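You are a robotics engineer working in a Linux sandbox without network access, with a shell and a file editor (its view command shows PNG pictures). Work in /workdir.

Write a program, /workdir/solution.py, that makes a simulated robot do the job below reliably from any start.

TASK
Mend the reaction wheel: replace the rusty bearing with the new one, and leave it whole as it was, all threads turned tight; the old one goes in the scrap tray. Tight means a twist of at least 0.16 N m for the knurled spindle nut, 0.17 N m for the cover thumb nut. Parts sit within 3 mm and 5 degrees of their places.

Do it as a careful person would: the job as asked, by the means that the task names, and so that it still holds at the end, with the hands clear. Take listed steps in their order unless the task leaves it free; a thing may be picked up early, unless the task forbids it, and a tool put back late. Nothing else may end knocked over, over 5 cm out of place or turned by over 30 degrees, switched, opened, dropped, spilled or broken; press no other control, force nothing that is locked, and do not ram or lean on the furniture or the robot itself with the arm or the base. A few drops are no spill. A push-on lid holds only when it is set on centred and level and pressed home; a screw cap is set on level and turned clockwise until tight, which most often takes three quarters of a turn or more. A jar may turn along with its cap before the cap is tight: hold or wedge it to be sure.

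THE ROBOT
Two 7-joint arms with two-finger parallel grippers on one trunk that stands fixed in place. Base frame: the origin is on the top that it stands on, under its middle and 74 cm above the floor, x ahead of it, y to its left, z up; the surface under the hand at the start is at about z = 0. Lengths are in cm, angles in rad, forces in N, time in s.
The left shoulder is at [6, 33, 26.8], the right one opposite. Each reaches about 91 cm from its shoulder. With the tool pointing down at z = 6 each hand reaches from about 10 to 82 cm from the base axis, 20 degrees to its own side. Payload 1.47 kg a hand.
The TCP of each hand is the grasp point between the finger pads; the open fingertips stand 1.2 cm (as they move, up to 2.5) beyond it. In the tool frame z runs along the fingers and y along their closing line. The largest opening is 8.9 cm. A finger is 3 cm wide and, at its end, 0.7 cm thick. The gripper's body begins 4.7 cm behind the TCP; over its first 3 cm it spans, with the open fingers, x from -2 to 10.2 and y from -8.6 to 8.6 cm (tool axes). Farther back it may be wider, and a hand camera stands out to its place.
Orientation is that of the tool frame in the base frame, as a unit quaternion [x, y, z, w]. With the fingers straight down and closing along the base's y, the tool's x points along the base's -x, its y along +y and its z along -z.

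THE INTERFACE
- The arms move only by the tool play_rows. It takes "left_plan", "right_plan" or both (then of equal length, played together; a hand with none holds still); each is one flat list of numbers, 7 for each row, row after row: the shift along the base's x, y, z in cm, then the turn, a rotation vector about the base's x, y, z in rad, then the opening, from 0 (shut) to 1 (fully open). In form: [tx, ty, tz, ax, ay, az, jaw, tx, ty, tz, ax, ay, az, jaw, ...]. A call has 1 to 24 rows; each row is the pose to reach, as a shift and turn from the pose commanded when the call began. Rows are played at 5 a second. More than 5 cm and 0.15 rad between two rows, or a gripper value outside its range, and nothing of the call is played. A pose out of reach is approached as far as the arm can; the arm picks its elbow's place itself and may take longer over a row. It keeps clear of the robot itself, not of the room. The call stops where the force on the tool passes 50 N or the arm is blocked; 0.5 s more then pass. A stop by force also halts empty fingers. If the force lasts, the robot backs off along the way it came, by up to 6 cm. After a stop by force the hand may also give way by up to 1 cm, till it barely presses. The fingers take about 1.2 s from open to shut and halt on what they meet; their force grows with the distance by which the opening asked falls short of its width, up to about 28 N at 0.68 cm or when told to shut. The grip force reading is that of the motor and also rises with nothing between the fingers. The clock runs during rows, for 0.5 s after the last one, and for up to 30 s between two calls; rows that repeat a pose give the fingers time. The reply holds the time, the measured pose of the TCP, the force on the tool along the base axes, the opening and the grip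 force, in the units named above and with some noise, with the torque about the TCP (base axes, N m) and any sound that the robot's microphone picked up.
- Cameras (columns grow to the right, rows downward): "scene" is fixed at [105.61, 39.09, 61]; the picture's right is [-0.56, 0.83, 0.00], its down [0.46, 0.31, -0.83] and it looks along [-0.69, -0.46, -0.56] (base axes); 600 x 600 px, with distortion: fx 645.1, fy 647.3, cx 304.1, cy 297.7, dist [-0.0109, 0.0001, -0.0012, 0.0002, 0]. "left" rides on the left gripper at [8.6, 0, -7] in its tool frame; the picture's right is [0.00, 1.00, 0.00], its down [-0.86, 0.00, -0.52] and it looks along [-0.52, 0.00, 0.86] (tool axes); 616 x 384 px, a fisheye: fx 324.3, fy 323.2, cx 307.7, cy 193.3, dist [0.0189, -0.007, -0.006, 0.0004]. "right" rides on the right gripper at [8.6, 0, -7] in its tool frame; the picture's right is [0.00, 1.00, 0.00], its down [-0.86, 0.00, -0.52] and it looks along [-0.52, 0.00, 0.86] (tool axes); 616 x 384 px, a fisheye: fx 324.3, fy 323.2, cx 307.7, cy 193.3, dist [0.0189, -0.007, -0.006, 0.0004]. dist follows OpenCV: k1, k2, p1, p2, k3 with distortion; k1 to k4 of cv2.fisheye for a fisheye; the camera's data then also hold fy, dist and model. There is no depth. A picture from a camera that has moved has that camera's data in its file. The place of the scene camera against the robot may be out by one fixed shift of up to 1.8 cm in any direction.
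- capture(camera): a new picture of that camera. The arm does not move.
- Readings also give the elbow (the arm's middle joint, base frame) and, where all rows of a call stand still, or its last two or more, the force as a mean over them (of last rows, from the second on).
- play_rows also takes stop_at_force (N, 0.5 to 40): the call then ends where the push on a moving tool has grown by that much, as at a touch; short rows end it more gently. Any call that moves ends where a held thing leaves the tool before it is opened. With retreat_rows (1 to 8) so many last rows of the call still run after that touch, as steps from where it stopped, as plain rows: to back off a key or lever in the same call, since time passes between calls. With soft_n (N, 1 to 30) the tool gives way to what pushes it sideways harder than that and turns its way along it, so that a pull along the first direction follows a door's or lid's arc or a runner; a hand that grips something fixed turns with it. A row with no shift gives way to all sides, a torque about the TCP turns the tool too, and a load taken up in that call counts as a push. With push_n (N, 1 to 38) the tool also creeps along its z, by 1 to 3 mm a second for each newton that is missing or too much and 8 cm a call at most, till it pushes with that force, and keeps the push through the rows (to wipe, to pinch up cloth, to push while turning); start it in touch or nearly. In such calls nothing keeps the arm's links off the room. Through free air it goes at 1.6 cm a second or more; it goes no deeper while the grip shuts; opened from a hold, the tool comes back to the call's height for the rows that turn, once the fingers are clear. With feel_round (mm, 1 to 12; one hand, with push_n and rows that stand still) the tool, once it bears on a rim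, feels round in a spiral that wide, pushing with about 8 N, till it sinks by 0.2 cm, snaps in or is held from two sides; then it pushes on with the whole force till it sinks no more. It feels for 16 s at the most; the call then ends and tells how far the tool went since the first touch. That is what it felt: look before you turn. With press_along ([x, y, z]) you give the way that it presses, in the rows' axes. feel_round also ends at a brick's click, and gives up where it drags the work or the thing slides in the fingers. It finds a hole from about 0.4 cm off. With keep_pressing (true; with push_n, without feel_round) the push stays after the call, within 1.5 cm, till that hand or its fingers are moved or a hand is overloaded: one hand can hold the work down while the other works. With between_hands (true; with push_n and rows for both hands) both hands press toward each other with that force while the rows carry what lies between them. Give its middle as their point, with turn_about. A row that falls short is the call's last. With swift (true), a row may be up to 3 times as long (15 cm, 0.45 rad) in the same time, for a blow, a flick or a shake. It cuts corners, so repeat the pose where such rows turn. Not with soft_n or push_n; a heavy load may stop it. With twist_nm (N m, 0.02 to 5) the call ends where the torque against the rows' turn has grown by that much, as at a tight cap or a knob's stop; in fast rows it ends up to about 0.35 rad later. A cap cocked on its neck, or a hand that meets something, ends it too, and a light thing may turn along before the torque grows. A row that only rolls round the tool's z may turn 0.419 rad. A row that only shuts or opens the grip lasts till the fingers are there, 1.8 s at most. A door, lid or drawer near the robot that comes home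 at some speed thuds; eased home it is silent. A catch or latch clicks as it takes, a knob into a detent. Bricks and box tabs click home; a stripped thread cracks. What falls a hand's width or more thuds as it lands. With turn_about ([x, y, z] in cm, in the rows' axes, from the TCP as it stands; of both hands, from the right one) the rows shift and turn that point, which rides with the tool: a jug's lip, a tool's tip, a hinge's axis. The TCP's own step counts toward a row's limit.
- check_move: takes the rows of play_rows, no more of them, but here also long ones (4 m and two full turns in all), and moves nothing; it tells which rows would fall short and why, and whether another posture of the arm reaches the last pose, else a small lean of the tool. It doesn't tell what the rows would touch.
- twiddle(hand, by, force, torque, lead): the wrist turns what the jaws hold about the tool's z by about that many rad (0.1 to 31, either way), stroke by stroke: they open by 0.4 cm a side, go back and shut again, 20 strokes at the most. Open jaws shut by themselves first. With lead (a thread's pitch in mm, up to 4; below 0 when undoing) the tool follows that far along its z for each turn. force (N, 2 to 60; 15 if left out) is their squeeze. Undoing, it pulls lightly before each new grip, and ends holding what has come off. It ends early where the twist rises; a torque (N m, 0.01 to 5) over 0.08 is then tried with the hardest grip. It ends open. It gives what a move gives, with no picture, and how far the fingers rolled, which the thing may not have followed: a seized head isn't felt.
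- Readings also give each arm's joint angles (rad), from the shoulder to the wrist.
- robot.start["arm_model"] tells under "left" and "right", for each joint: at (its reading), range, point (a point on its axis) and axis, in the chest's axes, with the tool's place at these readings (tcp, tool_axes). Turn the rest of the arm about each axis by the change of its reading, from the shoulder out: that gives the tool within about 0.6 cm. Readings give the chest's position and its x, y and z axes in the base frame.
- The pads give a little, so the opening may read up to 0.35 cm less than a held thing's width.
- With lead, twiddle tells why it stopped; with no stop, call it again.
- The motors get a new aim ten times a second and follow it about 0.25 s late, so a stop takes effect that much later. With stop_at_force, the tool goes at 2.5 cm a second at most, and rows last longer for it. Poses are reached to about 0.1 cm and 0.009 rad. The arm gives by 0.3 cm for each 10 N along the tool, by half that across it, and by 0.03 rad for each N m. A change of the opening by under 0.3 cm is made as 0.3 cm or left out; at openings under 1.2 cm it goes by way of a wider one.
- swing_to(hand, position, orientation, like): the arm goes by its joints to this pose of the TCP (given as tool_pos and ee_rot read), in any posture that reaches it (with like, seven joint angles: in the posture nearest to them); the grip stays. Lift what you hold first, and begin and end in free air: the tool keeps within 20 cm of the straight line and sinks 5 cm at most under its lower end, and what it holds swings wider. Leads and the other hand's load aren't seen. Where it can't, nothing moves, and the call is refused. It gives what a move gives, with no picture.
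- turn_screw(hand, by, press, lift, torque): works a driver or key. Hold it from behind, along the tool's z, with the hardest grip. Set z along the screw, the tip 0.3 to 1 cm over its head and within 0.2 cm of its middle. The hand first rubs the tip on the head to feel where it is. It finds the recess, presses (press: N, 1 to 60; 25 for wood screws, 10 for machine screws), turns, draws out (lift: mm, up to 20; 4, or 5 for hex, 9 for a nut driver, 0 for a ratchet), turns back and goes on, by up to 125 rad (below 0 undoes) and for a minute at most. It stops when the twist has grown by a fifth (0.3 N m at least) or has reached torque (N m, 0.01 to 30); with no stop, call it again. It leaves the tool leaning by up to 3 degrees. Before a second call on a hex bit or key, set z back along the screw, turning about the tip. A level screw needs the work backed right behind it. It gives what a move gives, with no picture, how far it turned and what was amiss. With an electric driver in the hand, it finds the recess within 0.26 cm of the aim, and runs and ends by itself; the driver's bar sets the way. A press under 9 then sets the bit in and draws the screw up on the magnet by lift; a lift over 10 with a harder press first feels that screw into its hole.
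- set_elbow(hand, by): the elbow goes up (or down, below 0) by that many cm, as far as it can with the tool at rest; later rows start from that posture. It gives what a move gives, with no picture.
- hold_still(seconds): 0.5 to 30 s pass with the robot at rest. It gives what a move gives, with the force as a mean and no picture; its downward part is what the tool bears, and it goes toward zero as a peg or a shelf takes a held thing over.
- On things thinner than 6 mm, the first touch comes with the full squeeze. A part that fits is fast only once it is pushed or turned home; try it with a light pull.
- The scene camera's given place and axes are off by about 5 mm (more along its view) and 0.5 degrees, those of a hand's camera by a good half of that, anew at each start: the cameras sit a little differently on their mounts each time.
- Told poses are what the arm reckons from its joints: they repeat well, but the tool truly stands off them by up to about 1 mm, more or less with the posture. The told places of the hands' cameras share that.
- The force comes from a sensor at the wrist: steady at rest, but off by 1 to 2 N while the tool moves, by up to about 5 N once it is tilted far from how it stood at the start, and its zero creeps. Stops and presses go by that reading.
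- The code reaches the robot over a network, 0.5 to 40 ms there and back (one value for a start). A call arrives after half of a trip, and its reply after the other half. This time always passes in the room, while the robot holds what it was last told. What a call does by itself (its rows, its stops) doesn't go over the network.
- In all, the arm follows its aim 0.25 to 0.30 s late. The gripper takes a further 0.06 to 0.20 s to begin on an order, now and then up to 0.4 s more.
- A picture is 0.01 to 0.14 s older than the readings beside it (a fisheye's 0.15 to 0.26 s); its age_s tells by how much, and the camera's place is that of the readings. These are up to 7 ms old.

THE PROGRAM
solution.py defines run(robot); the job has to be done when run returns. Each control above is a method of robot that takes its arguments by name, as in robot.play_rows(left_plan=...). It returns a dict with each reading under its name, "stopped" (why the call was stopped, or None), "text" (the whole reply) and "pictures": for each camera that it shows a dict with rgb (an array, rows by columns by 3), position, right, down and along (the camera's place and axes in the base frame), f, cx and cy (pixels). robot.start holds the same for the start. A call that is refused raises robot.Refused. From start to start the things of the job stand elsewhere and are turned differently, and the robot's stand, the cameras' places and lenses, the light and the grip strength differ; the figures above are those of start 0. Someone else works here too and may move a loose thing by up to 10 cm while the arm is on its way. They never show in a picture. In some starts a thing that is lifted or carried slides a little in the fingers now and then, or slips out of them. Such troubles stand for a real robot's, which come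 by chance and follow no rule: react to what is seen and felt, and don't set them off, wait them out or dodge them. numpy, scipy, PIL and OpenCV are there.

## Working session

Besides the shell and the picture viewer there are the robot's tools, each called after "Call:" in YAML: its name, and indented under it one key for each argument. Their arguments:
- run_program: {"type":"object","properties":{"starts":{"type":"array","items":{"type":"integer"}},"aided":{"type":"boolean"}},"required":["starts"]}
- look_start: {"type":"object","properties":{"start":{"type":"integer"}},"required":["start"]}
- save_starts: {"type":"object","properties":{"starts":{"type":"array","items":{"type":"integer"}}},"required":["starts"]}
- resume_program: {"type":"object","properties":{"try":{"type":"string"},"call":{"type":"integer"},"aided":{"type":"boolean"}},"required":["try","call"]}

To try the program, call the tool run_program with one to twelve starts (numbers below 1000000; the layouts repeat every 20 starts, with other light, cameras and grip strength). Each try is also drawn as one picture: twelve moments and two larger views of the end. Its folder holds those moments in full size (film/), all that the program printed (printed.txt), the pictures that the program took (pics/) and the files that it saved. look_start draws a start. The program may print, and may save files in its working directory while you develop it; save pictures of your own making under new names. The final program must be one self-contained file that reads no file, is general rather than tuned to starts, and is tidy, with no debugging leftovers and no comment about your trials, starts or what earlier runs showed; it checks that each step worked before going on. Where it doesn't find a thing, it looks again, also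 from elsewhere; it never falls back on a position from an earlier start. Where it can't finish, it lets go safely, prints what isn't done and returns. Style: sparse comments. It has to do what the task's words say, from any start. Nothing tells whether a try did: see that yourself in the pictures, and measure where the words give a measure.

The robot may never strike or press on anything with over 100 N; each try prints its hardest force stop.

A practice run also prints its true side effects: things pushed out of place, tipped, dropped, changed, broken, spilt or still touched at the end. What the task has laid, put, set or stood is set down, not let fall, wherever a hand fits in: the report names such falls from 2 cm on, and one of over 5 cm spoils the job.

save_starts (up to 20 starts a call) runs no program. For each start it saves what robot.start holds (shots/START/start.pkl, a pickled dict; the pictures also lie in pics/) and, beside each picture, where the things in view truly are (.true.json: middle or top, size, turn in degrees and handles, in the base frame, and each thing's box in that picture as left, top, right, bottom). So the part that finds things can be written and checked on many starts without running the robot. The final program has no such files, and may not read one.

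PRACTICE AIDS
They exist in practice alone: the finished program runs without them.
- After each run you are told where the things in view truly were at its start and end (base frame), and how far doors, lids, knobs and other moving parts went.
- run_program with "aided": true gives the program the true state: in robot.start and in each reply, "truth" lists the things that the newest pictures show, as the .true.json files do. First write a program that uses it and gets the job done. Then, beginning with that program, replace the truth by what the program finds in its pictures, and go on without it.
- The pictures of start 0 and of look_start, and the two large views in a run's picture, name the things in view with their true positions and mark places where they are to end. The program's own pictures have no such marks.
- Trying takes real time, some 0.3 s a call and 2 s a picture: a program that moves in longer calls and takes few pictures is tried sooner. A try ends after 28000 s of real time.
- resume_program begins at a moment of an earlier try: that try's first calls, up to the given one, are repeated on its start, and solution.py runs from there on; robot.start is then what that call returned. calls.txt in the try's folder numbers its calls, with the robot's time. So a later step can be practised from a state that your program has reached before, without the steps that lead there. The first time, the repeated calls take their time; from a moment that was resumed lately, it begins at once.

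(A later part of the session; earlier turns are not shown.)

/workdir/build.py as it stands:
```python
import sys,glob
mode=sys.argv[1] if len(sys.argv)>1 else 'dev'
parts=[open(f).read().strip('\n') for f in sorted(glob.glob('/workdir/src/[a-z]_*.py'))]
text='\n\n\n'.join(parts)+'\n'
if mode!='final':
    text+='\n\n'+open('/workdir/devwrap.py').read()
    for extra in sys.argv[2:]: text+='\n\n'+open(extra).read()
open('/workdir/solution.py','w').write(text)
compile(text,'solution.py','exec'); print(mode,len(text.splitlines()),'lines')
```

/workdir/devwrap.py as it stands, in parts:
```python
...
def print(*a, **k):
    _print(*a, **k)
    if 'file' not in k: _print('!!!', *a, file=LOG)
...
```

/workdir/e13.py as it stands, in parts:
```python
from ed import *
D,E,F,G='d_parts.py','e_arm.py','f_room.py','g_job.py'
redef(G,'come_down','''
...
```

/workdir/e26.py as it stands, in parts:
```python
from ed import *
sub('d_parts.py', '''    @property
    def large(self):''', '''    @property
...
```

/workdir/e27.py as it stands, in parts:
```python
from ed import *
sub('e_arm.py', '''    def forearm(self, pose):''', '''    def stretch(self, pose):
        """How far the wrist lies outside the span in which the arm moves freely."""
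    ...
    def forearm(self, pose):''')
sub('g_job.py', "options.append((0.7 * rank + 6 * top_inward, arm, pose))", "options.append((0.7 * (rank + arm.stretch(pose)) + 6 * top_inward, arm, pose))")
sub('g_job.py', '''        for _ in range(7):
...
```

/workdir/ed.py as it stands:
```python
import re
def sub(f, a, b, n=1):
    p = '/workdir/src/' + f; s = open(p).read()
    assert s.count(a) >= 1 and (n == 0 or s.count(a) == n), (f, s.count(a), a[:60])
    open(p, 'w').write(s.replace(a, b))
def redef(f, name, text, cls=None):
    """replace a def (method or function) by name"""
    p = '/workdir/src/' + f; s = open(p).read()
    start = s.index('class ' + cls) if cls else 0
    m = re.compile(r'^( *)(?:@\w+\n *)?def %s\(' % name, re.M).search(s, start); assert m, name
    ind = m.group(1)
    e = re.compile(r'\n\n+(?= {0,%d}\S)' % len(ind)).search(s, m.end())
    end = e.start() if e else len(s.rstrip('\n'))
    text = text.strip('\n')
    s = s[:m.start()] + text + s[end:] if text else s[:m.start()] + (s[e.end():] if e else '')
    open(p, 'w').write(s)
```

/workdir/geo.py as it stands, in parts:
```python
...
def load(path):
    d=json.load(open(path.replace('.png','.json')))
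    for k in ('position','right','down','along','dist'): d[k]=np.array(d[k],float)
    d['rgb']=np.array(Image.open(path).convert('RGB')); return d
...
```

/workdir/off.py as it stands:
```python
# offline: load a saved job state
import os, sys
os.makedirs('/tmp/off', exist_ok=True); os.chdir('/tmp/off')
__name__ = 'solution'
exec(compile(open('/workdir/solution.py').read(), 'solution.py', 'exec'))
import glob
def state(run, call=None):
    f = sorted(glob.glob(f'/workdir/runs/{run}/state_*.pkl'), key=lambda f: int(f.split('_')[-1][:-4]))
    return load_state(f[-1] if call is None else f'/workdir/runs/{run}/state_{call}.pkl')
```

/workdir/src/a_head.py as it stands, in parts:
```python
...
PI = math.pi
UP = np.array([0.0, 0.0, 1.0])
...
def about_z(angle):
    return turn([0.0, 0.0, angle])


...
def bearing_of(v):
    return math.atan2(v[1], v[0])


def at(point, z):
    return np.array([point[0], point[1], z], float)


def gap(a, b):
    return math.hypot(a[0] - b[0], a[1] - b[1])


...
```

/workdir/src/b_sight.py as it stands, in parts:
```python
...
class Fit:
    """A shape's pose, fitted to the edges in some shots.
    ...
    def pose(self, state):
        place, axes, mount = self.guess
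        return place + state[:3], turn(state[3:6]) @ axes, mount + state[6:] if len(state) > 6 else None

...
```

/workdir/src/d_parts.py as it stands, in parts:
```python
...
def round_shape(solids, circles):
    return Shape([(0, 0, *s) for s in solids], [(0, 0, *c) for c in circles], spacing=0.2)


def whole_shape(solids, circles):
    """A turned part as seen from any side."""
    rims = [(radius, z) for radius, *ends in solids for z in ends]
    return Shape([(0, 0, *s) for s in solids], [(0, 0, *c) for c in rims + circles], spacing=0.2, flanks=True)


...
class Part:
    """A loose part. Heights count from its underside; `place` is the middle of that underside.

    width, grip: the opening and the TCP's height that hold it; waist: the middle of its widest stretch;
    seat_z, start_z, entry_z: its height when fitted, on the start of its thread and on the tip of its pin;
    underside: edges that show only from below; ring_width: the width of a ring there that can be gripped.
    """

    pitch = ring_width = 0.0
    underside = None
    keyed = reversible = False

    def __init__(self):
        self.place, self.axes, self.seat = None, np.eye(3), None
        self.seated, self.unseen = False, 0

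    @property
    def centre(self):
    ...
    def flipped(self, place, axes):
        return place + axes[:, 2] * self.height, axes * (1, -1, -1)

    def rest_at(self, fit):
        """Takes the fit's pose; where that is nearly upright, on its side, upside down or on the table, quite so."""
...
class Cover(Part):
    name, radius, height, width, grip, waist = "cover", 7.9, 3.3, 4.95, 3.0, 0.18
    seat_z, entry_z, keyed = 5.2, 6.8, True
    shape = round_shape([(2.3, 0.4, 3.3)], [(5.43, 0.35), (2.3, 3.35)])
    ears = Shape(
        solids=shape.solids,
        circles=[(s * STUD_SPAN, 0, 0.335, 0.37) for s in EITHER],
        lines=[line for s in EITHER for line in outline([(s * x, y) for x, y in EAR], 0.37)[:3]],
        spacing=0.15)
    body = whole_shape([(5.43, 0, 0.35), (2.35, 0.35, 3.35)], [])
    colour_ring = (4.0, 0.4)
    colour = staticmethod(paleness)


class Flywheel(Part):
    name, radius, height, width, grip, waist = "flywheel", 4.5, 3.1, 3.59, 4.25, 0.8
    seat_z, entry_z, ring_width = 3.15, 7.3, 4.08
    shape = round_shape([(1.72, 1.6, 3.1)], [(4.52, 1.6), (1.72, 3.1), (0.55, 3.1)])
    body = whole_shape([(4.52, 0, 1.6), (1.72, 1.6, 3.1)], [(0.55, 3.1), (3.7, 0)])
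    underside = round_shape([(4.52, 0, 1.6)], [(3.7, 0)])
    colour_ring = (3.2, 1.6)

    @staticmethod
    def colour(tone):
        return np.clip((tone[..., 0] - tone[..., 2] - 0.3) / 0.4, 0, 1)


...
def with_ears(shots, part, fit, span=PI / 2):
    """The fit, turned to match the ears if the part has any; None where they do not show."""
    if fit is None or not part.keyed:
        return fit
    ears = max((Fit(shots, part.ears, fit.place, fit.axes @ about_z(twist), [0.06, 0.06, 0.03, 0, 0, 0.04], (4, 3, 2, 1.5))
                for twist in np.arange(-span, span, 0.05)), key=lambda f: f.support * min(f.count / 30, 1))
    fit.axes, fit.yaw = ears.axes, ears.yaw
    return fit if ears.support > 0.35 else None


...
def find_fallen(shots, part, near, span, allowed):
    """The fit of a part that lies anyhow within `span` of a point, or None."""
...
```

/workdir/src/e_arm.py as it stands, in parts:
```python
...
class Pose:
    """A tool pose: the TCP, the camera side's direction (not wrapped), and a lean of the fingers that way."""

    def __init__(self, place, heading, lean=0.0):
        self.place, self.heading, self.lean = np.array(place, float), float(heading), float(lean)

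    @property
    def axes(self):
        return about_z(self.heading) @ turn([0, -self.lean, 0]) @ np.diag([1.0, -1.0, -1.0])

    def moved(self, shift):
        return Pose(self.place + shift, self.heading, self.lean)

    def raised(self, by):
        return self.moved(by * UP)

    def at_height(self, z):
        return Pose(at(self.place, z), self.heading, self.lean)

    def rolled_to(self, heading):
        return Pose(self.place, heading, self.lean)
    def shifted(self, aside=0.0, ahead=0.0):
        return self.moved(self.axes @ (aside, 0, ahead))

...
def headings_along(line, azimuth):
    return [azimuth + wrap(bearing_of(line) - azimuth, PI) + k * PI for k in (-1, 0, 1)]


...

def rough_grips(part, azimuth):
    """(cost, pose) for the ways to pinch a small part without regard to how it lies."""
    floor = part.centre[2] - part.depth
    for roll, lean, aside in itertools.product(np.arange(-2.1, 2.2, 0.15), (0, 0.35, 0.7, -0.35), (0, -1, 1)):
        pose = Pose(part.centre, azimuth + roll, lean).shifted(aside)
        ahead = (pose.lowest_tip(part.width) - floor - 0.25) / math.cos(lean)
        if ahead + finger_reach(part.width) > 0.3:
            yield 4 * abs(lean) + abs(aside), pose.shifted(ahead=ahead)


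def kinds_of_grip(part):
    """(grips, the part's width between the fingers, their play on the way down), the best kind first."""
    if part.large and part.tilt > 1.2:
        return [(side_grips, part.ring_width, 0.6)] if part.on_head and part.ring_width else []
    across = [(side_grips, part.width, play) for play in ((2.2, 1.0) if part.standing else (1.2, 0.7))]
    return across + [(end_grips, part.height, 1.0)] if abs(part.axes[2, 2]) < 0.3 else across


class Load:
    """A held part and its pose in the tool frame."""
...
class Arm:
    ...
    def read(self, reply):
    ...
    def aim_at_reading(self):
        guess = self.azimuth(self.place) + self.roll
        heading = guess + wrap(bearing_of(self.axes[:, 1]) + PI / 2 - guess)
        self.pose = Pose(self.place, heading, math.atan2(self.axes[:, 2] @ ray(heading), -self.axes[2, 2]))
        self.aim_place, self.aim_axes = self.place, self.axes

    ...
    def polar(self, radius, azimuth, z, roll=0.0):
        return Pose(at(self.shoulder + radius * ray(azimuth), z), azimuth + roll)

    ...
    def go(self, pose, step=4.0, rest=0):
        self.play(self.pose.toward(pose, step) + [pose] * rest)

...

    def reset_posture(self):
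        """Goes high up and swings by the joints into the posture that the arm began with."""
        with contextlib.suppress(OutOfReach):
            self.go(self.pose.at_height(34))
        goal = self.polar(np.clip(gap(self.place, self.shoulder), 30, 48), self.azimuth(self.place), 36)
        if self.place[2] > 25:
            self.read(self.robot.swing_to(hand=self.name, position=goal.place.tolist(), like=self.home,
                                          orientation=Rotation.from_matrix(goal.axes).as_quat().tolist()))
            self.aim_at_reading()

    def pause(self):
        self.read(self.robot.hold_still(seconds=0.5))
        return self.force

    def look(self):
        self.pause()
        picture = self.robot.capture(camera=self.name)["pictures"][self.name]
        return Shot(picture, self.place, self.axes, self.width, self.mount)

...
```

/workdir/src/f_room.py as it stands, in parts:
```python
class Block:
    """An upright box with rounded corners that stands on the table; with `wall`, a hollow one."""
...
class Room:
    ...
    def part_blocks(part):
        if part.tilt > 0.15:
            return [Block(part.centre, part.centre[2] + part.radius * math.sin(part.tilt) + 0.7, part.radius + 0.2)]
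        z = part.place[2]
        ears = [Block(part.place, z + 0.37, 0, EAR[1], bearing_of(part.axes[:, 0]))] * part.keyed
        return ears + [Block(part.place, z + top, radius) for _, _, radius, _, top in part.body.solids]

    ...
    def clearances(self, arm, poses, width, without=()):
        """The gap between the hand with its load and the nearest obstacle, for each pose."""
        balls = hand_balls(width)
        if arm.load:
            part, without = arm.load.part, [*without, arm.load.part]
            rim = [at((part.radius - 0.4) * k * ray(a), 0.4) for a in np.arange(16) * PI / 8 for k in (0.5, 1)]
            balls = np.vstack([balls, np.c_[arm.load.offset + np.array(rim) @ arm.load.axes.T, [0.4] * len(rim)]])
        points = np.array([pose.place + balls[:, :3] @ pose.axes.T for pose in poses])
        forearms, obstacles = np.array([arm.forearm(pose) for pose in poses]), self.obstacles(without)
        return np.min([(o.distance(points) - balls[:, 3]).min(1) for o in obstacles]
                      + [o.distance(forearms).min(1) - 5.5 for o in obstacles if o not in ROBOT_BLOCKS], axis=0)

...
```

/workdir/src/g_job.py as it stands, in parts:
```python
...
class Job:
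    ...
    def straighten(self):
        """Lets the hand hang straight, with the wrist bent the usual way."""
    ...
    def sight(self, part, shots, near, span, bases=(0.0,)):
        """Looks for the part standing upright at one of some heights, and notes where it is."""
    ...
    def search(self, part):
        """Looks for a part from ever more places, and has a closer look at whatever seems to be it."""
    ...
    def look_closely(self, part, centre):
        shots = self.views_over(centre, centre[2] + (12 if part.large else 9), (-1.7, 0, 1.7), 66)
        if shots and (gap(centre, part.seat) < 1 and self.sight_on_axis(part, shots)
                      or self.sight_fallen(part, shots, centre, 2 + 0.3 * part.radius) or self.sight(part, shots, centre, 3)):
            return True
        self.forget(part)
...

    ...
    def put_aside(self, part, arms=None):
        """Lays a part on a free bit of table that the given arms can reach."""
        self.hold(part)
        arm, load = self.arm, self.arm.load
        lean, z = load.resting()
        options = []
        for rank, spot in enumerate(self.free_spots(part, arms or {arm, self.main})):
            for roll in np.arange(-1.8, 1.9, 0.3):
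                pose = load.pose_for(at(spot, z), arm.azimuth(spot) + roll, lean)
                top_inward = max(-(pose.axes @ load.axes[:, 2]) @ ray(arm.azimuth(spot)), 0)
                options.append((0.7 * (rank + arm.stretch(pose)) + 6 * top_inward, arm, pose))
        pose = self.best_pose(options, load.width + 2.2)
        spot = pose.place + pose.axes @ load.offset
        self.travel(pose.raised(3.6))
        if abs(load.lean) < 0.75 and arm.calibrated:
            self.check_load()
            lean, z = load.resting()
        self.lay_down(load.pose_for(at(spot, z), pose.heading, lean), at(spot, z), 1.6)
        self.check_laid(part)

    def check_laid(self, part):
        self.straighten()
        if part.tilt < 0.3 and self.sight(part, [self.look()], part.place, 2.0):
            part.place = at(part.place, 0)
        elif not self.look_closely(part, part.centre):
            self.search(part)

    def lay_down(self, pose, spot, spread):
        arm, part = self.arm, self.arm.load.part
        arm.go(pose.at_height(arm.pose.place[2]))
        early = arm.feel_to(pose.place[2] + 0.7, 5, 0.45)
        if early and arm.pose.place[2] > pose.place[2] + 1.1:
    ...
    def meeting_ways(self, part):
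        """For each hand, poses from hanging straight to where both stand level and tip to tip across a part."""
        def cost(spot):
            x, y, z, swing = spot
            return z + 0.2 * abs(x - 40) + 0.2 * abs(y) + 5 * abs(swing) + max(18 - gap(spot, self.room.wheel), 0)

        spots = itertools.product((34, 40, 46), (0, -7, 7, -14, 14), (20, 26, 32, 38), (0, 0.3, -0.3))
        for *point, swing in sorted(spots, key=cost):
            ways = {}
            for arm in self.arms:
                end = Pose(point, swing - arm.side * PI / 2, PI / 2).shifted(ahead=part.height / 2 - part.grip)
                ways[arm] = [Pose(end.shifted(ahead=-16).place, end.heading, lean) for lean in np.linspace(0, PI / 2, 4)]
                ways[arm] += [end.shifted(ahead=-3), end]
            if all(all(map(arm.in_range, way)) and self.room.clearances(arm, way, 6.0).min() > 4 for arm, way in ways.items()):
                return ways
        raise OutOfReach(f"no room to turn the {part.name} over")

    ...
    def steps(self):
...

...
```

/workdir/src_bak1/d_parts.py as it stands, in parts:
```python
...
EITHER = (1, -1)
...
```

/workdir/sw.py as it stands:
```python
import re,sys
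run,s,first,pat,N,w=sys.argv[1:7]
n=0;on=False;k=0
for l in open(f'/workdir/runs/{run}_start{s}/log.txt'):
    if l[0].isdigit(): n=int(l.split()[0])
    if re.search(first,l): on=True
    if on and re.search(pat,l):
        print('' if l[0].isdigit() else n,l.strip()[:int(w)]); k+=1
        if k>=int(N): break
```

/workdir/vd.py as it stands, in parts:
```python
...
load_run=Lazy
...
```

```bash
cd /workdir && cat > e28.py <<'EOF'
from ed import *
sub('d_parts.py', '''    underside: edges that show only from below; ring_width: the width of a ring there that can be gripped.
''', '''    underside: edges that show only from below; under_width: the opening that holds a large part from there.
''')
sub('d_parts.py', "    pitch = ring_width = 0.0\n", "    pitch = under_width = 0.0\n")
sub('d_parts.py', "seat_z, entry_z, ring_width = 3.15, 7.3, 4.08", "seat_z, entry_z, under_width = 3.15, 7.3, 4.08")
sub('d_parts.py', "    seat_z, entry_z, keyed = 5.2, 6.8, True\n", "    seat_z, entry_z, under_width, keyed = 5.2, 6.8, 2.2, True\n")
sub('d_parts.py', '''    body = whole_shape([(5.43, 0, 0.35), (2.35, 0.35, 3.35)], [])
''', '''    body = whole_shape([(5.43, 0, 0.35), (2.35, 0.35, 3.35)], [])
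    underside = round_shape([(5.43, 0, 0.35)], [(2.05, 0)])
''')
sub('e_arm.py', '''def rough_grips(''', '''def ear_grips(part, azimuth):
    """(cost, pose) for the ways to take the cover by an ear when it lies on its head."""
    for heading, side in itertools.product(headings_along(part.axes[:, 0], azimuth), EITHER):
        yield 0, Pose(part.place + side * 7.2 * part.axes[:, 0] + 1.0 * UP, heading)


def rough_grips(''')
sub('e_arm.py', "        return [(side_grips, part.ring_width, 0.6)] if part.on_head and part.ring_width else []\n",
    "        return [(ear_grips, part.under_width, 1.6) if part.keyed else (side_grips, part.under_width, 0.6)] * part.on_head\n")
sub('e_arm.py', '''    @property
    def lean(self):
        """The lean of the tool''', '''    @property
    def centre(self):
        return self.offset + self.axes[:, 2] * self.part.height / 2

    @property
    def lean(self):
        """The lean of the tool''')
sub('g_job.py', '''                end = Pose(point, swing - arm.side * PI / 2, PI / 2).shifted(ahead=part.height / 2 - part.grip)
''', '''                aside, _, ahead = (arm.load or Load(part)).centre
                end = Pose(point, swing - arm.side * PI / 2, PI / 2).shifted(-aside, -ahead)
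''')
sub('f_room.py', '''            balls = np.vstack([balls, np.c_[arm.load.offset + np.array(rim) @ arm.load.axes.T, [0.4] * len(rim)]])
''', '''            rim = np.c_[arm.load.offset + np.array(rim) @ arm.load.axes.T, [0.4] * len(rim)]
            balls = np.vstack([balls, rim, [*arm.load.centre, part.height / 2]])
''')
sub('f_room.py', '''            return [Block(part.centre, part.centre[2] + part.radius * math.sin(part.tilt) + 0.7, part.radius + 0.2)]
''', '''            return [Block(part.centre, part.centre[2] + part.depth + 0.5, part.radius + 0.2)]
''')
sub('f_room.py', "Block(part.place, z + top, radius) for", "Block(part.place, z + top, radius + 0.15) for")
redef('g_job.py', 'check_laid', '''
    def check_laid(self, part):
        self.straighten()
        was_on_head = part.on_head
        if part.tilt < 0.3 and self.sight(part, [self.look()], part.place, 2.0):
            part.place = at(part.place, 0)
        elif not self.look_closely(part, part.centre):
            self.search(part)
        elif was_on_head and part.tilt < 0.3 and not part.reversible:
            part.place, part.axes = part.flipped(part.place, part.axes)
''')
redef('e_arm.py', 'reset_posture', '''
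    def reset_posture(self):
        """Goes high up and swings by the joints into the posture that the arm began with."""
        with contextlib.suppress(OutOfReach):
            self.go(self.pose.at_height(34))
        here = np.clip(gap(self.place, self.shoulder), 30, 48), self.azimuth(self.place)
        for radius, azimuth in [here, (42, here[1] / 2), (40, 0), (34, self.side / 2)] * bool(self.place[2] > 25):
            goal = self.polar(radius, azimuth, 36)
            with contextlib.suppress(self.robot.Refused):
                self.read(self.robot.swing_to(hand=self.name, position=goal.place.tolist(), like=self.home,
                                              orientation=Rotation.from_matrix(goal.axes).as_quat().tolist()))
                return self.aim_at_reading()
''')
EOF
python3 e28.py && python3 build.py dev && cat > t42.py <<'EOF'
exec(open('/workdir/vd.py').read())
R=load_run('041_start325'); c=Cover()
for a,span in ((71,16),(74,4.4),(77,16),(80,4.4),(83,16),(86,4.4)):
    f=find_fallen(R[a:a+3],c,np.array([26,25,0.]) if span>5 else np.array([36.9,32.5,0]),span,lambda p:gap(p,(26.3,15.5))>8)
    if f: c.rest_at(f)
    print(a,f and (c.place,c.tilt,f.support,math.degrees(bearing_of(c.axes[:,0]))))
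EOF
python3 t42.py; timeout 550 python3 bench.py "b['name']=='cover'"; cat x_res.py x_par.py | head -50
```

```text
dev 2316 lines
71 (array([36.904, 32.523,  3.35 ]), 3.1415924804539457, 0.666576087474823, 138.48184994559267)
74 None
77 (array([36.885, 32.521,  3.35 ]), 3.1415924256458583, 0.8346198201179504, 139.28462043955565)
80 (array([36.874, 32.511,  3.35 ]), 3.141592653589793, 0.8120558857917786, 139.7379683083185)
83 None
86 (array([36.877, 32.498,  3.35 ]), 3.1415925362579324, 0.8038281798362732, 139.81006491566424)
('cover', 0) 19/20 3.5s 227 t0 z1.7 none 
('cover', 2) 19/20 4.3s 226 t0 z1.7 none 
# resume: RES = (run, state call, index of first step, lost part attr)
def real_run(robot):
    run_, call, first, lost = RES
    job = load_state(f'/workdir/runs/{run_}/state_{call}.pkl'); JOB[0] = job; job.robot = robot
    for a in job.arms:
        a.robot = robot; a.read(robot.start); a.aim_at_reading(); a.load = None; a.opening = a.width
    steps = job.steps()[first:LAST]
    if lost:
        part = steps[0][2]; job.lost.add(part); part.place, part.seated = at(job.arm.place, 0), False; job.something_fell = True
    try:
        job.back_off()
        while steps:
            job.persist(*steps[0][1:]); steps.pop(0)
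    except Trouble as t: print('Stopped', t)
    job.withdraw()
RES=('027_start100',194,4,False); LAST=8
```

```bash
cd /workdir && cat > e29.py <<'EOF'
from ed import *
sub('d_parts.py', '''    ears = max((Fit(shots, part.ears, fit.place, fit.axes @ about_z(twist), [0.06, 0.06, 0.03, 0, 0, 0.04], (4, 3, 2, 1.5))
''', '''    place = fit.place - 0.37 * fit.axes[:, 2] * (fit.tilt > PI / 2)
    ears = max((Fit(shots, part.ears, place, fit.axes @ about_z(twist), [0.06, 0.06, 0.03, 0, 0, 0.04], (4, 3, 2, 1.5))
''')
EOF
python3 e29.py && python3 t42.py; grep -n "DROP\|STEP" runs/041_start325/log.txt | tail -4; ls runs/041_start325/state_*; sed -n '640,646p' runs/041_start325/calls.txt | cut -c1-120; grep -E "^64[0-4] " runs/041_start325/log.txt | cut -c1-120; head -5 runs/041_start325/calls.txt | cut -c1-200
```

```text
71 (array([36.904, 32.524,  3.35 ]), 3.141592566701839, 0.666576087474823, 138.54859040701555)
74 (array([36.883, 32.496,  3.35 ]), 3.14159183091613, 0.80146324634552, -41.48688283629561)
77 (array([36.885, 32.521,  3.35 ]), 3.1415926202697837, 0.8346198201179504, 138.53264465001038)
80 (array([36.874, 32.511,  3.35 ]), 3.1415920530896364, 0.8120558857917786, 138.55702829374178)
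83 (array([36.906, 32.509,  3.35 ]), 3.1415921826093687, 0.8356180787086487, 138.54643005557065)
86 (array([36.876, 32.498,  3.35 ]), 3.1415918863608523, 0.8038281798362732, 138.4451673368823)
447:=== STEP put_on flywheel call 543 real 816 cpu 79
472:=== STEP put_on spindle nut call 570 real 845 cpu 80
522:=== STEP put_on cover call 624 real 932 cpu 81
536:   DROP cover on row 17 at [25.96 25.12 14.28] from wheel 9.7
runs/041_start325/state_144.pkl
runs/041_start325/state_190.pkl
runs/041_start325/state_254.pkl
runs/041_start325/state_337.pkl
runs/041_start325/state_358.pkl
runs/041_start325/state_474.pkl
runs/041_start325/state_54.pkl
runs/041_start325/state_543.pkl
runs/041_start325/state_570.pkl
runs/041_start325/state_624.pkl
640 932.1 s check_move
641 936.6 s play_rows
642 938.6 s play_rows
643 939.3 s play_rows
644 940.5 s play_rows
645 942.2 s play_rows
646 942.3 s check_move
641 937 l slide_on<put_on 20  [26.12 21.22 14.27] h-1.18 l0.006 F[-0.4 0.8 0.1] T[-0.11 -0.05 -0.01] w7.45 j-0.06 e44   
642 939 l slide_on<put_on 2  [26.12 21.23 14.27] h-1.18 l0.004 F[0.0 0.3 0.2] T[-0.06 0.01 -0.02] w0.00 j-0.06 e44   
643 939 l back_off 1  [26.12 21.23 14.27] h-1.18 l0.004 F[0.0 0.3 0.3] T[-0.06 0.00 -0.02] w0.00 j-0.06 e44   
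644 940 l set_opening<open_hand<back_off 1  [26.11 21.23 14.27] h-1.18 l0.004 F[-0.0 0.3 0.3] T[-0.05 -0.01 -0.02] w1.01
1 1.0 s play_rows
2 3.5 s play_rows
3 4.5 s hold_still
4 4.5 s capture
5 5.6 s hold_still
```

```bash
cd /workdir && echo "RES=('041_start325',624,9,True); LAST=12" > x_par.py && python3 build.py dev x_res.py x_par.py && python3 - <<'EOF'
exec(open('/workdir/off.py').read())
print([s[0] for s in state('041_start325',624).steps()][8:11])
EOF
```

```text
dev 2337 lines
['fit the spindle nut', 'fit the cover', 'fit the thumb nut']
```

Call:
resume_program:
  try: "041_start325"
  call: 645
  aided: true

```text
start 325: the program ran to its end; ended at 1500 s after 316 calls; force stops 0; side effects: none; picture: runs/042_start325/film.png
truly, at the start (base frame, cm): new bearing middle [36.8, 18.9, 0.7], turned -25.0 degrees; domed wheel cover middle [26.3, 15.5, 6.9], turned -90.0 degrees; cover thumb nut middle [26.3, 22.3, 6.6], turned -90.0 degrees; cover thumb nut middle [26.3, 8.7, 6.6], turned -90.0 degrees; scrap top [23.4, -18.5, 0.4], turned -62.0 degrees; leaflet middle [54.5, 20.7, 13.3], turned -94.0 degrees; scrap tray middle [23.4, -18.5, 1.3], turned -62.0 degrees
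truly, at the end (base frame, cm): domed wheel cover middle [26.4, 15.4, 6.9], turned -90.0 degrees; cover thumb nut middle [26.3, 22.3, 6.6], turned -3.0 degrees; cover thumb nut middle [26.3, 8.7, 6.6], turned -56.0 degrees; rusty bearing middle [23.3, -18.3, 1.1], turned 99.0 degrees; scrap top [23.4, -18.5, 0.4], turned -62.0 degrees
the cover slipped out of the fingers
the left arm fell short
```

```bash
cd /workdir && python3 sw.py 042 325 '.' 'fallen|!!!|sight|laid|check_load|close_on|pass_over|seat ok|swing' 44 170 | grep -v "^ *[0-9]* check "
```

```text
13 sight cover shot 2 span 0.4 NONE err [-10.46 -17.06 5.15] yaw -41.0 tilt 180 BAD
13 fallen cover shot 2 n 3 span 16 at [36.89 32.51 1.70] tilt 180 sup 0.65 err [0.09 0.01 0.00] yaw -41.0 tilt 180
25 fallen cover shot 5 n 3 span 4.37 at [36.87 32.51 1.70] tilt 180 sup 0.75 err [0.07 0.01 0.00] yaw -41.0 tilt 180
 36 989 l close_on<pick_up<hold_well<put 2  [31.46 37.25 4.34] h-0.72 l0.006 F[0.6 0.4 0.5] T[-0.06 0.09 -0.03] w2.16 j-0.43 e54
37 !!! the cover slipped out of the fingers
52 fallen cover shot 8 n 3 span 16 at [36.32 32.96 1.70] tilt 180 sup 0.80 err [0.12 -0.04 0.00] yaw -42.0 tilt 180
64 fallen cover shot 11 n 3 span 4.37 at [36.30 32.92 1.70] tilt 180 sup 0.76 err [0.10 -0.08 0.00] yaw -42.0 tilt 180
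 73 1035 l close_on<pick_up<hold_well<put 2  [30.94 37.74 4.32] h-0.73 l0.002 F[0.1 0.6 0.4] T[-0.12 0.02 -0.03] w2.21 j-0.40 e54
 76 1040 l travel<pass_over<hold_well<put 14  [39.98 18.54 18.81] h-1.57 l0.000 F[0.3 0.6 -0.5] T[0.01 0.04 -0.02] w2.16 j-0.87 e55
 78 1041 l travel<pass_over<hold_well<put 7  [39.93 18.56 18.75] h-1.57 l0.522 F[0.2 0.9 -1.1] T[0.02 0.01 -0.03] w2.16 j-1.15 e49
 80 1043 l travel<pass_over<hold_well<put 7  [39.98 18.57 18.74] h-1.56 l1.051 F[0.3 0.7 -1.1] T[0.08 0.03 -0.06] w2.16 j-1.48 e39
 81 1046 l tend_elbow<travel<pass_over<ho set_ by=25 [40.04 18.60 18.75] h-1.57 l1.049 F[0.4 1.0 -1.2] T[0.02 0.03 -0.07] w2.16 j-2.34 e56  REACH
 83 1048 l travel<pass_over<hold_well<put 7  [40.01 18.65 18.73] h0.00 l1.571 F[-0.0 1.0 -0.1] T[0.14 0.00 -0.02] w2.16 j-2.80 e53
 85 1049 l travel<pass_over<hold_well<put 6  [39.97 5.58 18.80] h0.00 l1.571 F[0.7 0.2 -1.2] T[0.08 0.00 -0.07] w2.16 j-2.74 e54
 87 1050 l travel<pass_over<hold_well<put 3  [39.99 2.58 18.73] h0.00 l1.571 F[0.5 0.3 -1.1] T[0.05 0.01 -0.05] w2.16 j-2.73 e54
 90 1057 r travel<pass_over<hold_well<put 24  [39.96 -17.32 25.97] h1.57 l0.003 F[0.0 0.0 -1.6] T[0.00 -0.06 -0.01] w7.39 j-1.22 e56
 92 1059 r travel<pass_over<hold_well<put 7  [40.01 -17.35 26.00] h1.57 l0.519 F[0.0 -0.8 -0.6] T[0.16 0.01 -0.02] w7.39 j-1.67 e55
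 94 1061 r travel<pass_over<hold_well<put 7  [39.96 -17.33 25.94] h1.57 l1.049 F[-0.0 -0.4 -0.0] T[0.05 0.02 -0.01] w7.39 j-2.14 e56
 96 1063 r travel<pass_over<hold_well<put 7  [40.04 -17.36 26.00] h0.00 l1.571 F[0.3 1.0 0.6] T[-0.03 0.01 0.03] w7.39 j-2.56 e56
 98 1065 r travel<pass_over<hold_well<put 6  [39.97 -4.28 26.00] h3.14 l1.571 F[0.8 1.2 0.1] T[-0.02 0.01 0.04] w7.39 j-2.55 e56
 99 1067 r pass_over<hold_well<put_on 8 stop_=6 [39.99 -1.27 25.96] h3.14 l1.571 F[0.5 0.6 -0.1] T[0.00 0.00 0.05] w7.39 j-2.55 e56
 100 1069 r pass_over<hold_well<put_on 2  [40.04 -1.29 25.95] h0.00 l1.571 F[0.8 0.7 0.0] T[0.02 0.02 0.06] w5.01 j-2.55 e56
 101 1070 l set_opening<pass_over<hold_wel 1  [39.99 2.59 18.74] h0.00 l1.571 F[0.1 0.6 0.0] T[0.04 0.01 -0.06] w2.63 j-2.73 e54
 102 1072 l draw_apart<pass_over<hold_well 7  [39.98 16.67 18.80] h0.00 l1.571 F[0.5 1.0 0.1] T[0.02 0.00 -0.09] w2.63 j-2.78 e53
 106 1081 l travel<draw_apart<pass_over<ho 24  [28.95 52.26 37.94] h0.70 l0.002 F[-0.2 0.3 0.4] T[-0.04 -0.03 -0.02] w2.63 j0.61 e48
 107 1082 l travel<draw_apart<pass_over<ho 2  [28.98 52.31 37.98] h0.70 l0.004 F[-0.0 0.4 0.6] T[-0.06 0.01 -0.02] w2.63 j0.61 e48
 108 1084 r draw_apart<pass_over<hold_well 7  [40.00 -15.35 26.00] h0.00 l1.571 F[0.5 1.3 0.0] T[-0.04 0.01 0.05] w5.01 j-2.55 e56
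 119 1101 r pause<check_laid<put_aside<hol hold  [40.82 -13.51 9.90] h0.51 l0.004 F[-0.4 -0.1 -1.4] T[0.00 -0.03 -0.01] w6.64 j-0.00 e56
119 sight cover shot 12 span 2.0 at [41.10 -13.42 0.13] yaw 29.0 sup 0.75 n 144 err [0.20 0.08 0.08] yaw 29.0 tilt 0
119 laid cover  tilt 0 err [0.20 0.08 -0.05] yaw 29.0 tilt 0
129 sight cover shot 13 span 1.5 at [40.83 -13.63 -0.01] yaw 29.0 sup 0.79 n 144 err [-0.07 -0.13 -0.06] yaw 29.0 tilt 0
 133 1123 l close_on<pick_up<hold_well<put 2  [40.87 -13.64 2.98] h0.51 l0.006 F[0.1 0.8 0.5] T[-0.11 -0.07 -0.05] w5.01 j1.16 e46
 138 1130 l pause<check_load<confirm_load< hold  [26.36 15.44 11.74] h-1.57 l0.003 F[0.1 0.8 -0.8] T[-0.13 0.03 -0.01] w5.01 j-0.50 e52
138 check_load True shot 14 [-0.04 0.00 2.98] lean 0.000 err [0.06 -0.01 0.01] yaw -90.0 tilt 1
147 seat ok cover err [-0.06 0.04 -0.05] yaw -90.0 tilt 0
153 sight thumb nut shot 16 span 1.5 at [21.86 -2.08 -0.00] yaw 0.0 sup 0.66 n 55 err [-0.04 -0.08 -0.00] yaw -118.0 tilt 0
 158 1153 l close_on<pick_up<hold_well<put 2  [21.84 -2.11 3.00] h-1.15 l0.004 F[-0.1 1.0 0.3] T[-0.13 0.00 -0.02] w2.35 j-0.15 e55
 166 1163 l pause<check_load<confirm_load< hold  [26.34 22.21 12.83] h1.59 l0.004 F[0.2 0.8 0.1] T[-0.10 0.07 -0.02] w2.32 j2.38 e49
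166 check_load True shot 17 [-0.01 -0.00 2.56] lean 0.000 err [0.05 -0.01 0.07] yaw 45.0 tilt 1
174 !!! the left arm fell short
191 sight thumb nut shot 20 span 0.4 at [26.36 22.23 6.16] yaw -0.0 sup 0.67 n 165 err [0.06 -0.07 0.06] yaw -170.0 tilt 0
231 seat ok thumb nut err [0.05 -0.06 0.00] yaw -3.0 tilt 0
 243 1342 l close_on<pick_up<hold_well<put 2  [31.93 -0.91 2.97] h0.53 l0.503 F[-0.1 0.3 0.7] T[0.04 -0.08 0.00] w2.32 j0.60 e52
 254 1357 l travel<straighten<check_laid<p 9  [28.63 -2.25 9.76] h0.53 l0.002 F[-0.3 0.6 0.3] T[-0.08 -0.03 -0.02] w3.95 j1.47 e55
```

```bash
cd /workdir && grep -E "^(3[4-7]|7[2-4]|16[5-9]|17[0-6]) " runs/042_start325/log.txt | cut -c1-260; grep -A22 "== 37 " runs/042_start325/texts.txt | tail -6 | cut -c1-300; grep -c "fell short" runs/035_*/log.txt runs/041_*/log.txt | grep -v ":0"
```

```text
34 985 l settle<come_down<pick_up<hold_ 2  [31.46 37.22 8.12] h-0.72 l0.006 F[-0.1 0.5 0.3] T[-0.08 -0.01 -0.01] w3.84 j-0.47 e53   
35 988 l feel_to<come_down<pick_up<hold 9 stop_=7 [31.47 37.25 4.34] h-0.72 l0.006 F[0.7 0.7 0.5] T[-0.10 0.11 -0.01] w3.84 j-0.43 e54   
36 989 l close_on<pick_up<hold_well<put 2  [31.46 37.25 4.34] h-0.72 l0.006 F[0.6 0.4 0.5] T[-0.06 0.09 -0.03] w2.16 j-0.43 e54   
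37 990 l lift<pick_up<hold_well<put_on 2  [31.49 37.24 7.78] h-0.72 l0.006 F[-0.1 0.1 0.4] T[0.00 0.00 -0.02] w0.00 j-0.43 e53 STOP stopped in row 2 (left hand): the held thing left the tool;   
72 1033 l feel_to<come_down<pick_up<hold 9 stop_=7 [30.94 37.74 4.32] h-0.73 l0.002 F[-0.1 0.8 0.4] T[-0.11 -0.01 -0.02] w3.75 j-0.40 e54   
73 1035 l close_on<pick_up<hold_well<put 2  [30.94 37.74 4.32] h-0.73 l0.002 F[0.1 0.6 0.4] T[-0.12 0.02 -0.03] w2.21 j-0.40 e54   
74 1036 l lift<pick_up<hold_well<put_on 2  [30.87 37.71 7.78] h-0.74 l0.006 F[0.0 0.8 -1.4] T[-0.06 0.07 -0.02] w2.21 j-0.41 e52   
165 1162 l start_thread<screw_on<put_on 18  [26.33 22.21 12.82] h1.59 l0.004 F[0.2 0.8 0.1] T[-0.14 0.06 -0.02] w2.32 j2.38 e49   
166 1163 l pause<check_load<confirm_load< hold  [26.34 22.21 12.83] h1.59 l0.004 F[0.2 0.8 0.1] T[-0.10 0.07 -0.02] w2.32 j2.38 e49   
168 1165 l settle<start_thread<screw_on<p 3  [26.29 22.24 9.83] h1.59 l0.004 F[0.0 0.3 0.1] T[-0.05 0.01 -0.02] w2.32 j2.38 e51   
169 1166 l settle<start_thread<screw_on<p 2  [26.30 22.24 9.69] h1.60 l0.004 F[-0.1 0.3 0.3] T[-0.04 -0.02 -0.02] w2.32 j2.39 e51   
170 1166 l settle<start_thread<screw_on<p 2  [26.44 22.28 9.82] h1.59 l0.006 F[0.0 0.2 -0.1] T[-0.03 0.00 -0.02] w2.32 j2.38 e51   
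171 1167 l settle<start_thread<screw_on<p 2  [26.35 22.21 9.76] h1.60 l0.004 F[0.1 0.7 0.1] T[-0.11 0.03 -0.02] w2.32 j2.39 e51   
172 1169 l feel_to<start_thread<screw_on< 11 stop_=3 [26.34 22.22 9.40] h1.60 l0.002 F[0.2 0.6 -0.2] T[-0.10 0.03 -0.01] w2.32 j2.39 e51 STOP stopped in row 5 (left hand): the force on the tool changed   
173 1181 l feel_for_hole<start_thread<scr 2 push_=6 feel_=4 [26.31 22.30 8.84] h1.59 l0.003 F[0.7 0.7 5.2] T[-0.05 0.03 -0.02] w2.32 j2.41 e51 STOP stopped in row 2 (left hand): it sank and bears again, or is  {'the left tool went since the first touch': '[-0.
174 1185 l start_thread<screw_on<put_on 18 push_=4 twist=0.12 [26.30 22.21 8.78] h-2.18 l0.004 F[-0.1 0.3 4.1] T[-0.11 0.07 0.01] w2.32 j-0.96 e42  REACH 
175 1186 l back_off 1  [26.30 22.21 8.78] h-2.18 l0.004 F[-0.1 0.5 4.0] T[-0.14 0.04 0.00] w2.32 j-0.96 e42   
176 1187 l feel_to<back_off 11 stop_=14 [26.30 22.21 8.79] h-2.17 l0.004 F[1.3 0.2 -0.1] T[-0.16 0.06 -0.03] w2.32 j-0.96 e42 STOP stopped in row 3 (left hand): the force on the tool changed   
right_elbow: [-3.59, -26.3, 54.2]
left joints allow a turn about the tool's z of: [2.967, -3.665]
chest position: [0.01, 0.01, 26.8]
chest axes: [[1.0, 0.0, 0.0], [0.0, 1.0, 0.0], [0.0, 0.0, 1.0]]
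stopped in row 2 (left hand): the held thing left the tool; the commanded pose is now the measured one
== 116 ('play_rows', ('stop_at_force',), 'stopped in row 7 (right h')grep: runs/035_*/log.txt: No such file or directory
```

```bash
cd /workdir && grep -n "DROP\|STEP" runs/041_start332/log.txt | tail -3; grep -E "^29[2-6] " runs/041_start332/log.txt | cut -c1-120;  grep -n "DROP\|STEP" runs/041_start327/log.txt | sed -n '11,16p'; grep -E "^56[5-9] |^57[01] " runs/041_start327/log.txt | cut -c1-120
```

```text
186:   DROP spindle nut off row 17 at [53.88 18.25 6.25] from wheel 16.8
233:=== STEP put_aside flywheel call 280 real 414 cpu 25
242:   DROP flywheel off row 11 at [46.63 7.28 13.48] from wheel 3.7
292 498 l put_aside 14  [42.80 2.25 13.46] h-0.67 l0.008 F[0.7 -0.4 -0.7] T[0.07 0.11 0.00] w6.12 j0.00 e55   
293 500 l put_aside 2  [42.80 2.21 13.46] h-0.67 l0.002 F[0.3 -0.5 -0.5] T[0.08 0.02 0.00] w0.00 j-0.01 e55   
294 500 l back_off 1  [42.80 2.20 13.46] h-0.67 l0.002 F[0.2 -0.5 -0.6] T[0.08 0.04 0.00] w0.00 j-0.01 e55   
295 501 l set_opening<open_hand<back_off 1  [42.80 2.20 13.46] h-0.67 l0.002 F[0.3 -0.5 -0.6] T[0.06 0.05 0.00] w1.01 j-
296 503 l set_opening<open_hand<search<p 1  [42.80 2.20 13.45] h-0.67 l0.000 F[0.3 -0.6 -0.6] T[0.06 0.04 0.00] w8.87 j-
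407:=== STEP put_on flywheel call 482 real 666 cpu 39
420:   DROP flywheel on row 6 at [32.54 -33.04 9.25] from wheel 32.8
463:=== STEP put_on spindle nut call 552 real 746 cpu 45
474:   DROP spindle nut on row 8 at [14.68 -9.78 11.65] from wheel 6.1
917:=== STEP put_on cover call 1134 real 1497 cpu 155
937:=== STEP put_on thumb nut call 1156 real 1517 cpu 157
566 883 r over_thread<start_thread<screw 11  [8.69 -10.59 12.49] h0.50 l0.003 F[0.6 -1.2 0.3] T[0.17 0.10 0.00] w5.25 j1
567 885 r over_thread<start_thread<screw 2  [8.67 -10.61 12.45] h0.50 l0.002 F[1.0 -0.9 -0.1] T[0.15 0.14 0.00] w0.00 j1
568 885 r back_off 1  [8.67 -10.61 12.45] h0.50 l0.002 F[1.0 -0.9 -0.1] T[0.13 0.14 0.00] w0.00 j1.10 e50   
569 886 r set_opening<open_hand<back_off 1  [8.67 -10.61 12.45] h0.50 l0.002 F[1.0 -0.9 -0.1] T[0.13 0.14 0.00] w0.99 j1
570 887 r feel_to<back_off 2 stop_=14 [8.67 -10.57 12.99] h0.50 l0.002 F[0.9 -0.7 -0.4] T[0.11 0.13 0.00] w0.99 j1.11 e5
571 889 r set_opening<open_hand<search<p 1  [8.68 -10.56 12.99] h0.50 l0.002 F[1.0 -0.8 -0.3] T[0.10 0.14 -0.01] w8.89 j
```

```bash
cd /workdir && echo "RES=('041_start332',280,4,True); LAST=8" > x_par.py && python3 build.py dev x_res.py x_par.py
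```

```text
dev 2337 lines
```

Call:
resume_program:
  try: "041_start332"
  call: 295
  aided: true

```text
start 332: the program ran to its end; ended at 731 s after 169 calls; force stops 0; side effects: none; picture: runs/043_start332/film.png
truly, at the start (base frame, cm): new bearing middle [61.8, 9.1, 0.7], turned 6.0 degrees; domed wheel cover middle [45.5, 3.7, 6.9], turned -180.0 degrees; cover thumb nut middle [52.3, 3.7, 6.6], turned -180.0 degrees; cover thumb nut middle [38.7, 3.7, 6.6], turned -180.0 degrees; scrap top [18.4, -8.6, 0.4], turned -159.0 degrees; leaflet middle [55.2, -16.4, 13.3], turned 178.0 degrees; scrap tray middle [18.4, -8.6, 1.3], turned -159.0 degrees
truly, at the end (base frame, cm): brass flywheel middle [45.5, 3.7, 4.7], turned -104.0 degrees; domed wheel cover middle [23.0, 11.6, 1.7], turned 129.0 degrees; knurled spindle nut middle [56.2, 21.8, 0.8], turned -177.0 degrees; cover thumb nut middle [37.6, 18.2, 1.0], turned 129.0 degrees; cover thumb nut middle [45.6, 18.6, 1.0], turned -166.0 degrees; rusty bearing middle [18.3, -8.5, 1.1], turned 144.0 degrees; scrap top [18.4, -8.6, 0.4], turned -159.0 degrees; wiring chart middle [45.5, -53.6, 13.3], turned 0.0 degrees
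```

```bash
cd /workdir && python3 sw.py 043 332 'draw_apart' 'fallen|!!!|laid|swing|reset|seat ok|STEP|draw_ap' 30 190 | grep -v "^ *[0-9]* check "; echo "RES=('041_start327',552,8,True); LAST=9" > x_par.py && python3 build.py dev x_res.py x_par.py
```

```text
 63 581 l draw_apart<pass_over<put_aside 7  [38.89 29.95 25.98] h-0.35 l1.571 F[0.1 -0.8 -0.7] T[-0.07 0.09 -0.09] w4.56 j-2.71 e52
 65 584 l travel<straighten<draw_apart<p 15  [38.99 29.93 26.05] h-1.87 l0.003 F[0.4 -0.7 -0.7] T[0.12 0.02 0.00] w4.56 j-1.75 e55
 67 590 l travel<draw_apart<pass_over<pu 24  [28.94 52.32 37.96] h0.70 l0.002 F[0.4 -0.8 -0.9] T[0.13 0.07 0.00] w4.56 j0.05 e54
 68 591 l travel<draw_apart<pass_over<pu 2  [28.95 52.32 37.97] h0.70 l0.002 F[0.3 -1.0 -0.8] T[0.15 0.06 0.00] w4.56 j0.05 e54
 69 594 r draw_apart<pass_over<put_aside 7  [29.10 -1.98 25.98] h0.00 l1.571 F[0.8 1.4 0.4] T[-0.17 0.07 0.03] w3.55 j-0.58 e47
 71 598 r travel<straighten<draw_apart<p 15  [29.06 -1.93 26.06] h1.27 l0.003 F[0.2 0.6 -4.6] T[-0.11 0.03 0.00] w3.55 j0.02 e54
 80 611 r pause<check_laid<put_aside hold  [23.94 -22.30 11.21] h1.14 l0.002 F[0.2 0.7 0.3] T[-0.11 0.02 0.00] w5.17 j0.00 e42
80 laid flywheel  tilt 0 err [0.09 -0.20 -0.05] yaw -139.0 tilt 0
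80 === STEP scrap rusty bearing call 81 real 105 cpu 9
108 === STEP put_on new bearing call 109 real 145 cpu 13
135 seat ok new bearing err [-0.01 0.02 0.00] yaw -7.0 tilt 0
135 === STEP put_on flywheel call 136 real 177 cpu 14
165 seat ok flywheel err [-0.01 0.02 -0.00] yaw -104.0 tilt 0
dev 2337 lines
```

Call:
resume_program:
  try: "041_start327"
  call: 570
  aided: true

```text
start 327: the program ran to its end; ended at 1104 s after 206 calls; force stops 0; side effects: none; picture: runs/044_start327/film.png
truly, at the start (base frame, cm): new bearing middle [20.0, -13.2, 0.7], turned -2.0 degrees; domed wheel cover middle [8.7, -10.5, 6.9], turned 90.0 degrees; cover thumb nut middle [8.7, -17.3, 6.6], turned 90.0 degrees; cover thumb nut middle [8.7, -3.7, 6.6], turned 90.0 degrees; scrap top [11.4, 12.7, 0.4], turned -145.0 degrees
truly, at the end (base frame, cm): new bearing middle [8.7, -10.5, 3.7], turned 43.0 degrees; brass flywheel middle [8.7, -10.5, 4.7], turned 162.0 degrees; domed wheel cover middle [31.8, -22.0, 1.7], turned 23.0 degrees; knurled spindle nut middle [28.8, -9.5, 0.8], turned -92.0 degrees; cover thumb nut middle [22.0, -4.1, 1.2], turned 56.0 degrees; cover thumb nut middle [20.7, 3.9, 1.0], turned -144.0 degrees; rusty bearing middle [11.2, 12.8, 1.1], turned 158.0 degrees; scrap top [11.4, 12.7, 0.4], turned -145.0 degrees
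the spindle nut shifted in the fingers
no way to get the hand there
no way to get the hand there
no way to get the hand there
no way to get the hand there
no way to get the hand there
no way to get the hand there
no way to get the hand there
no way to get the hand there
no way to get the hand there
no way to get the hand there
no way to get the hand there
Stopped giving up on the spindle nut
```

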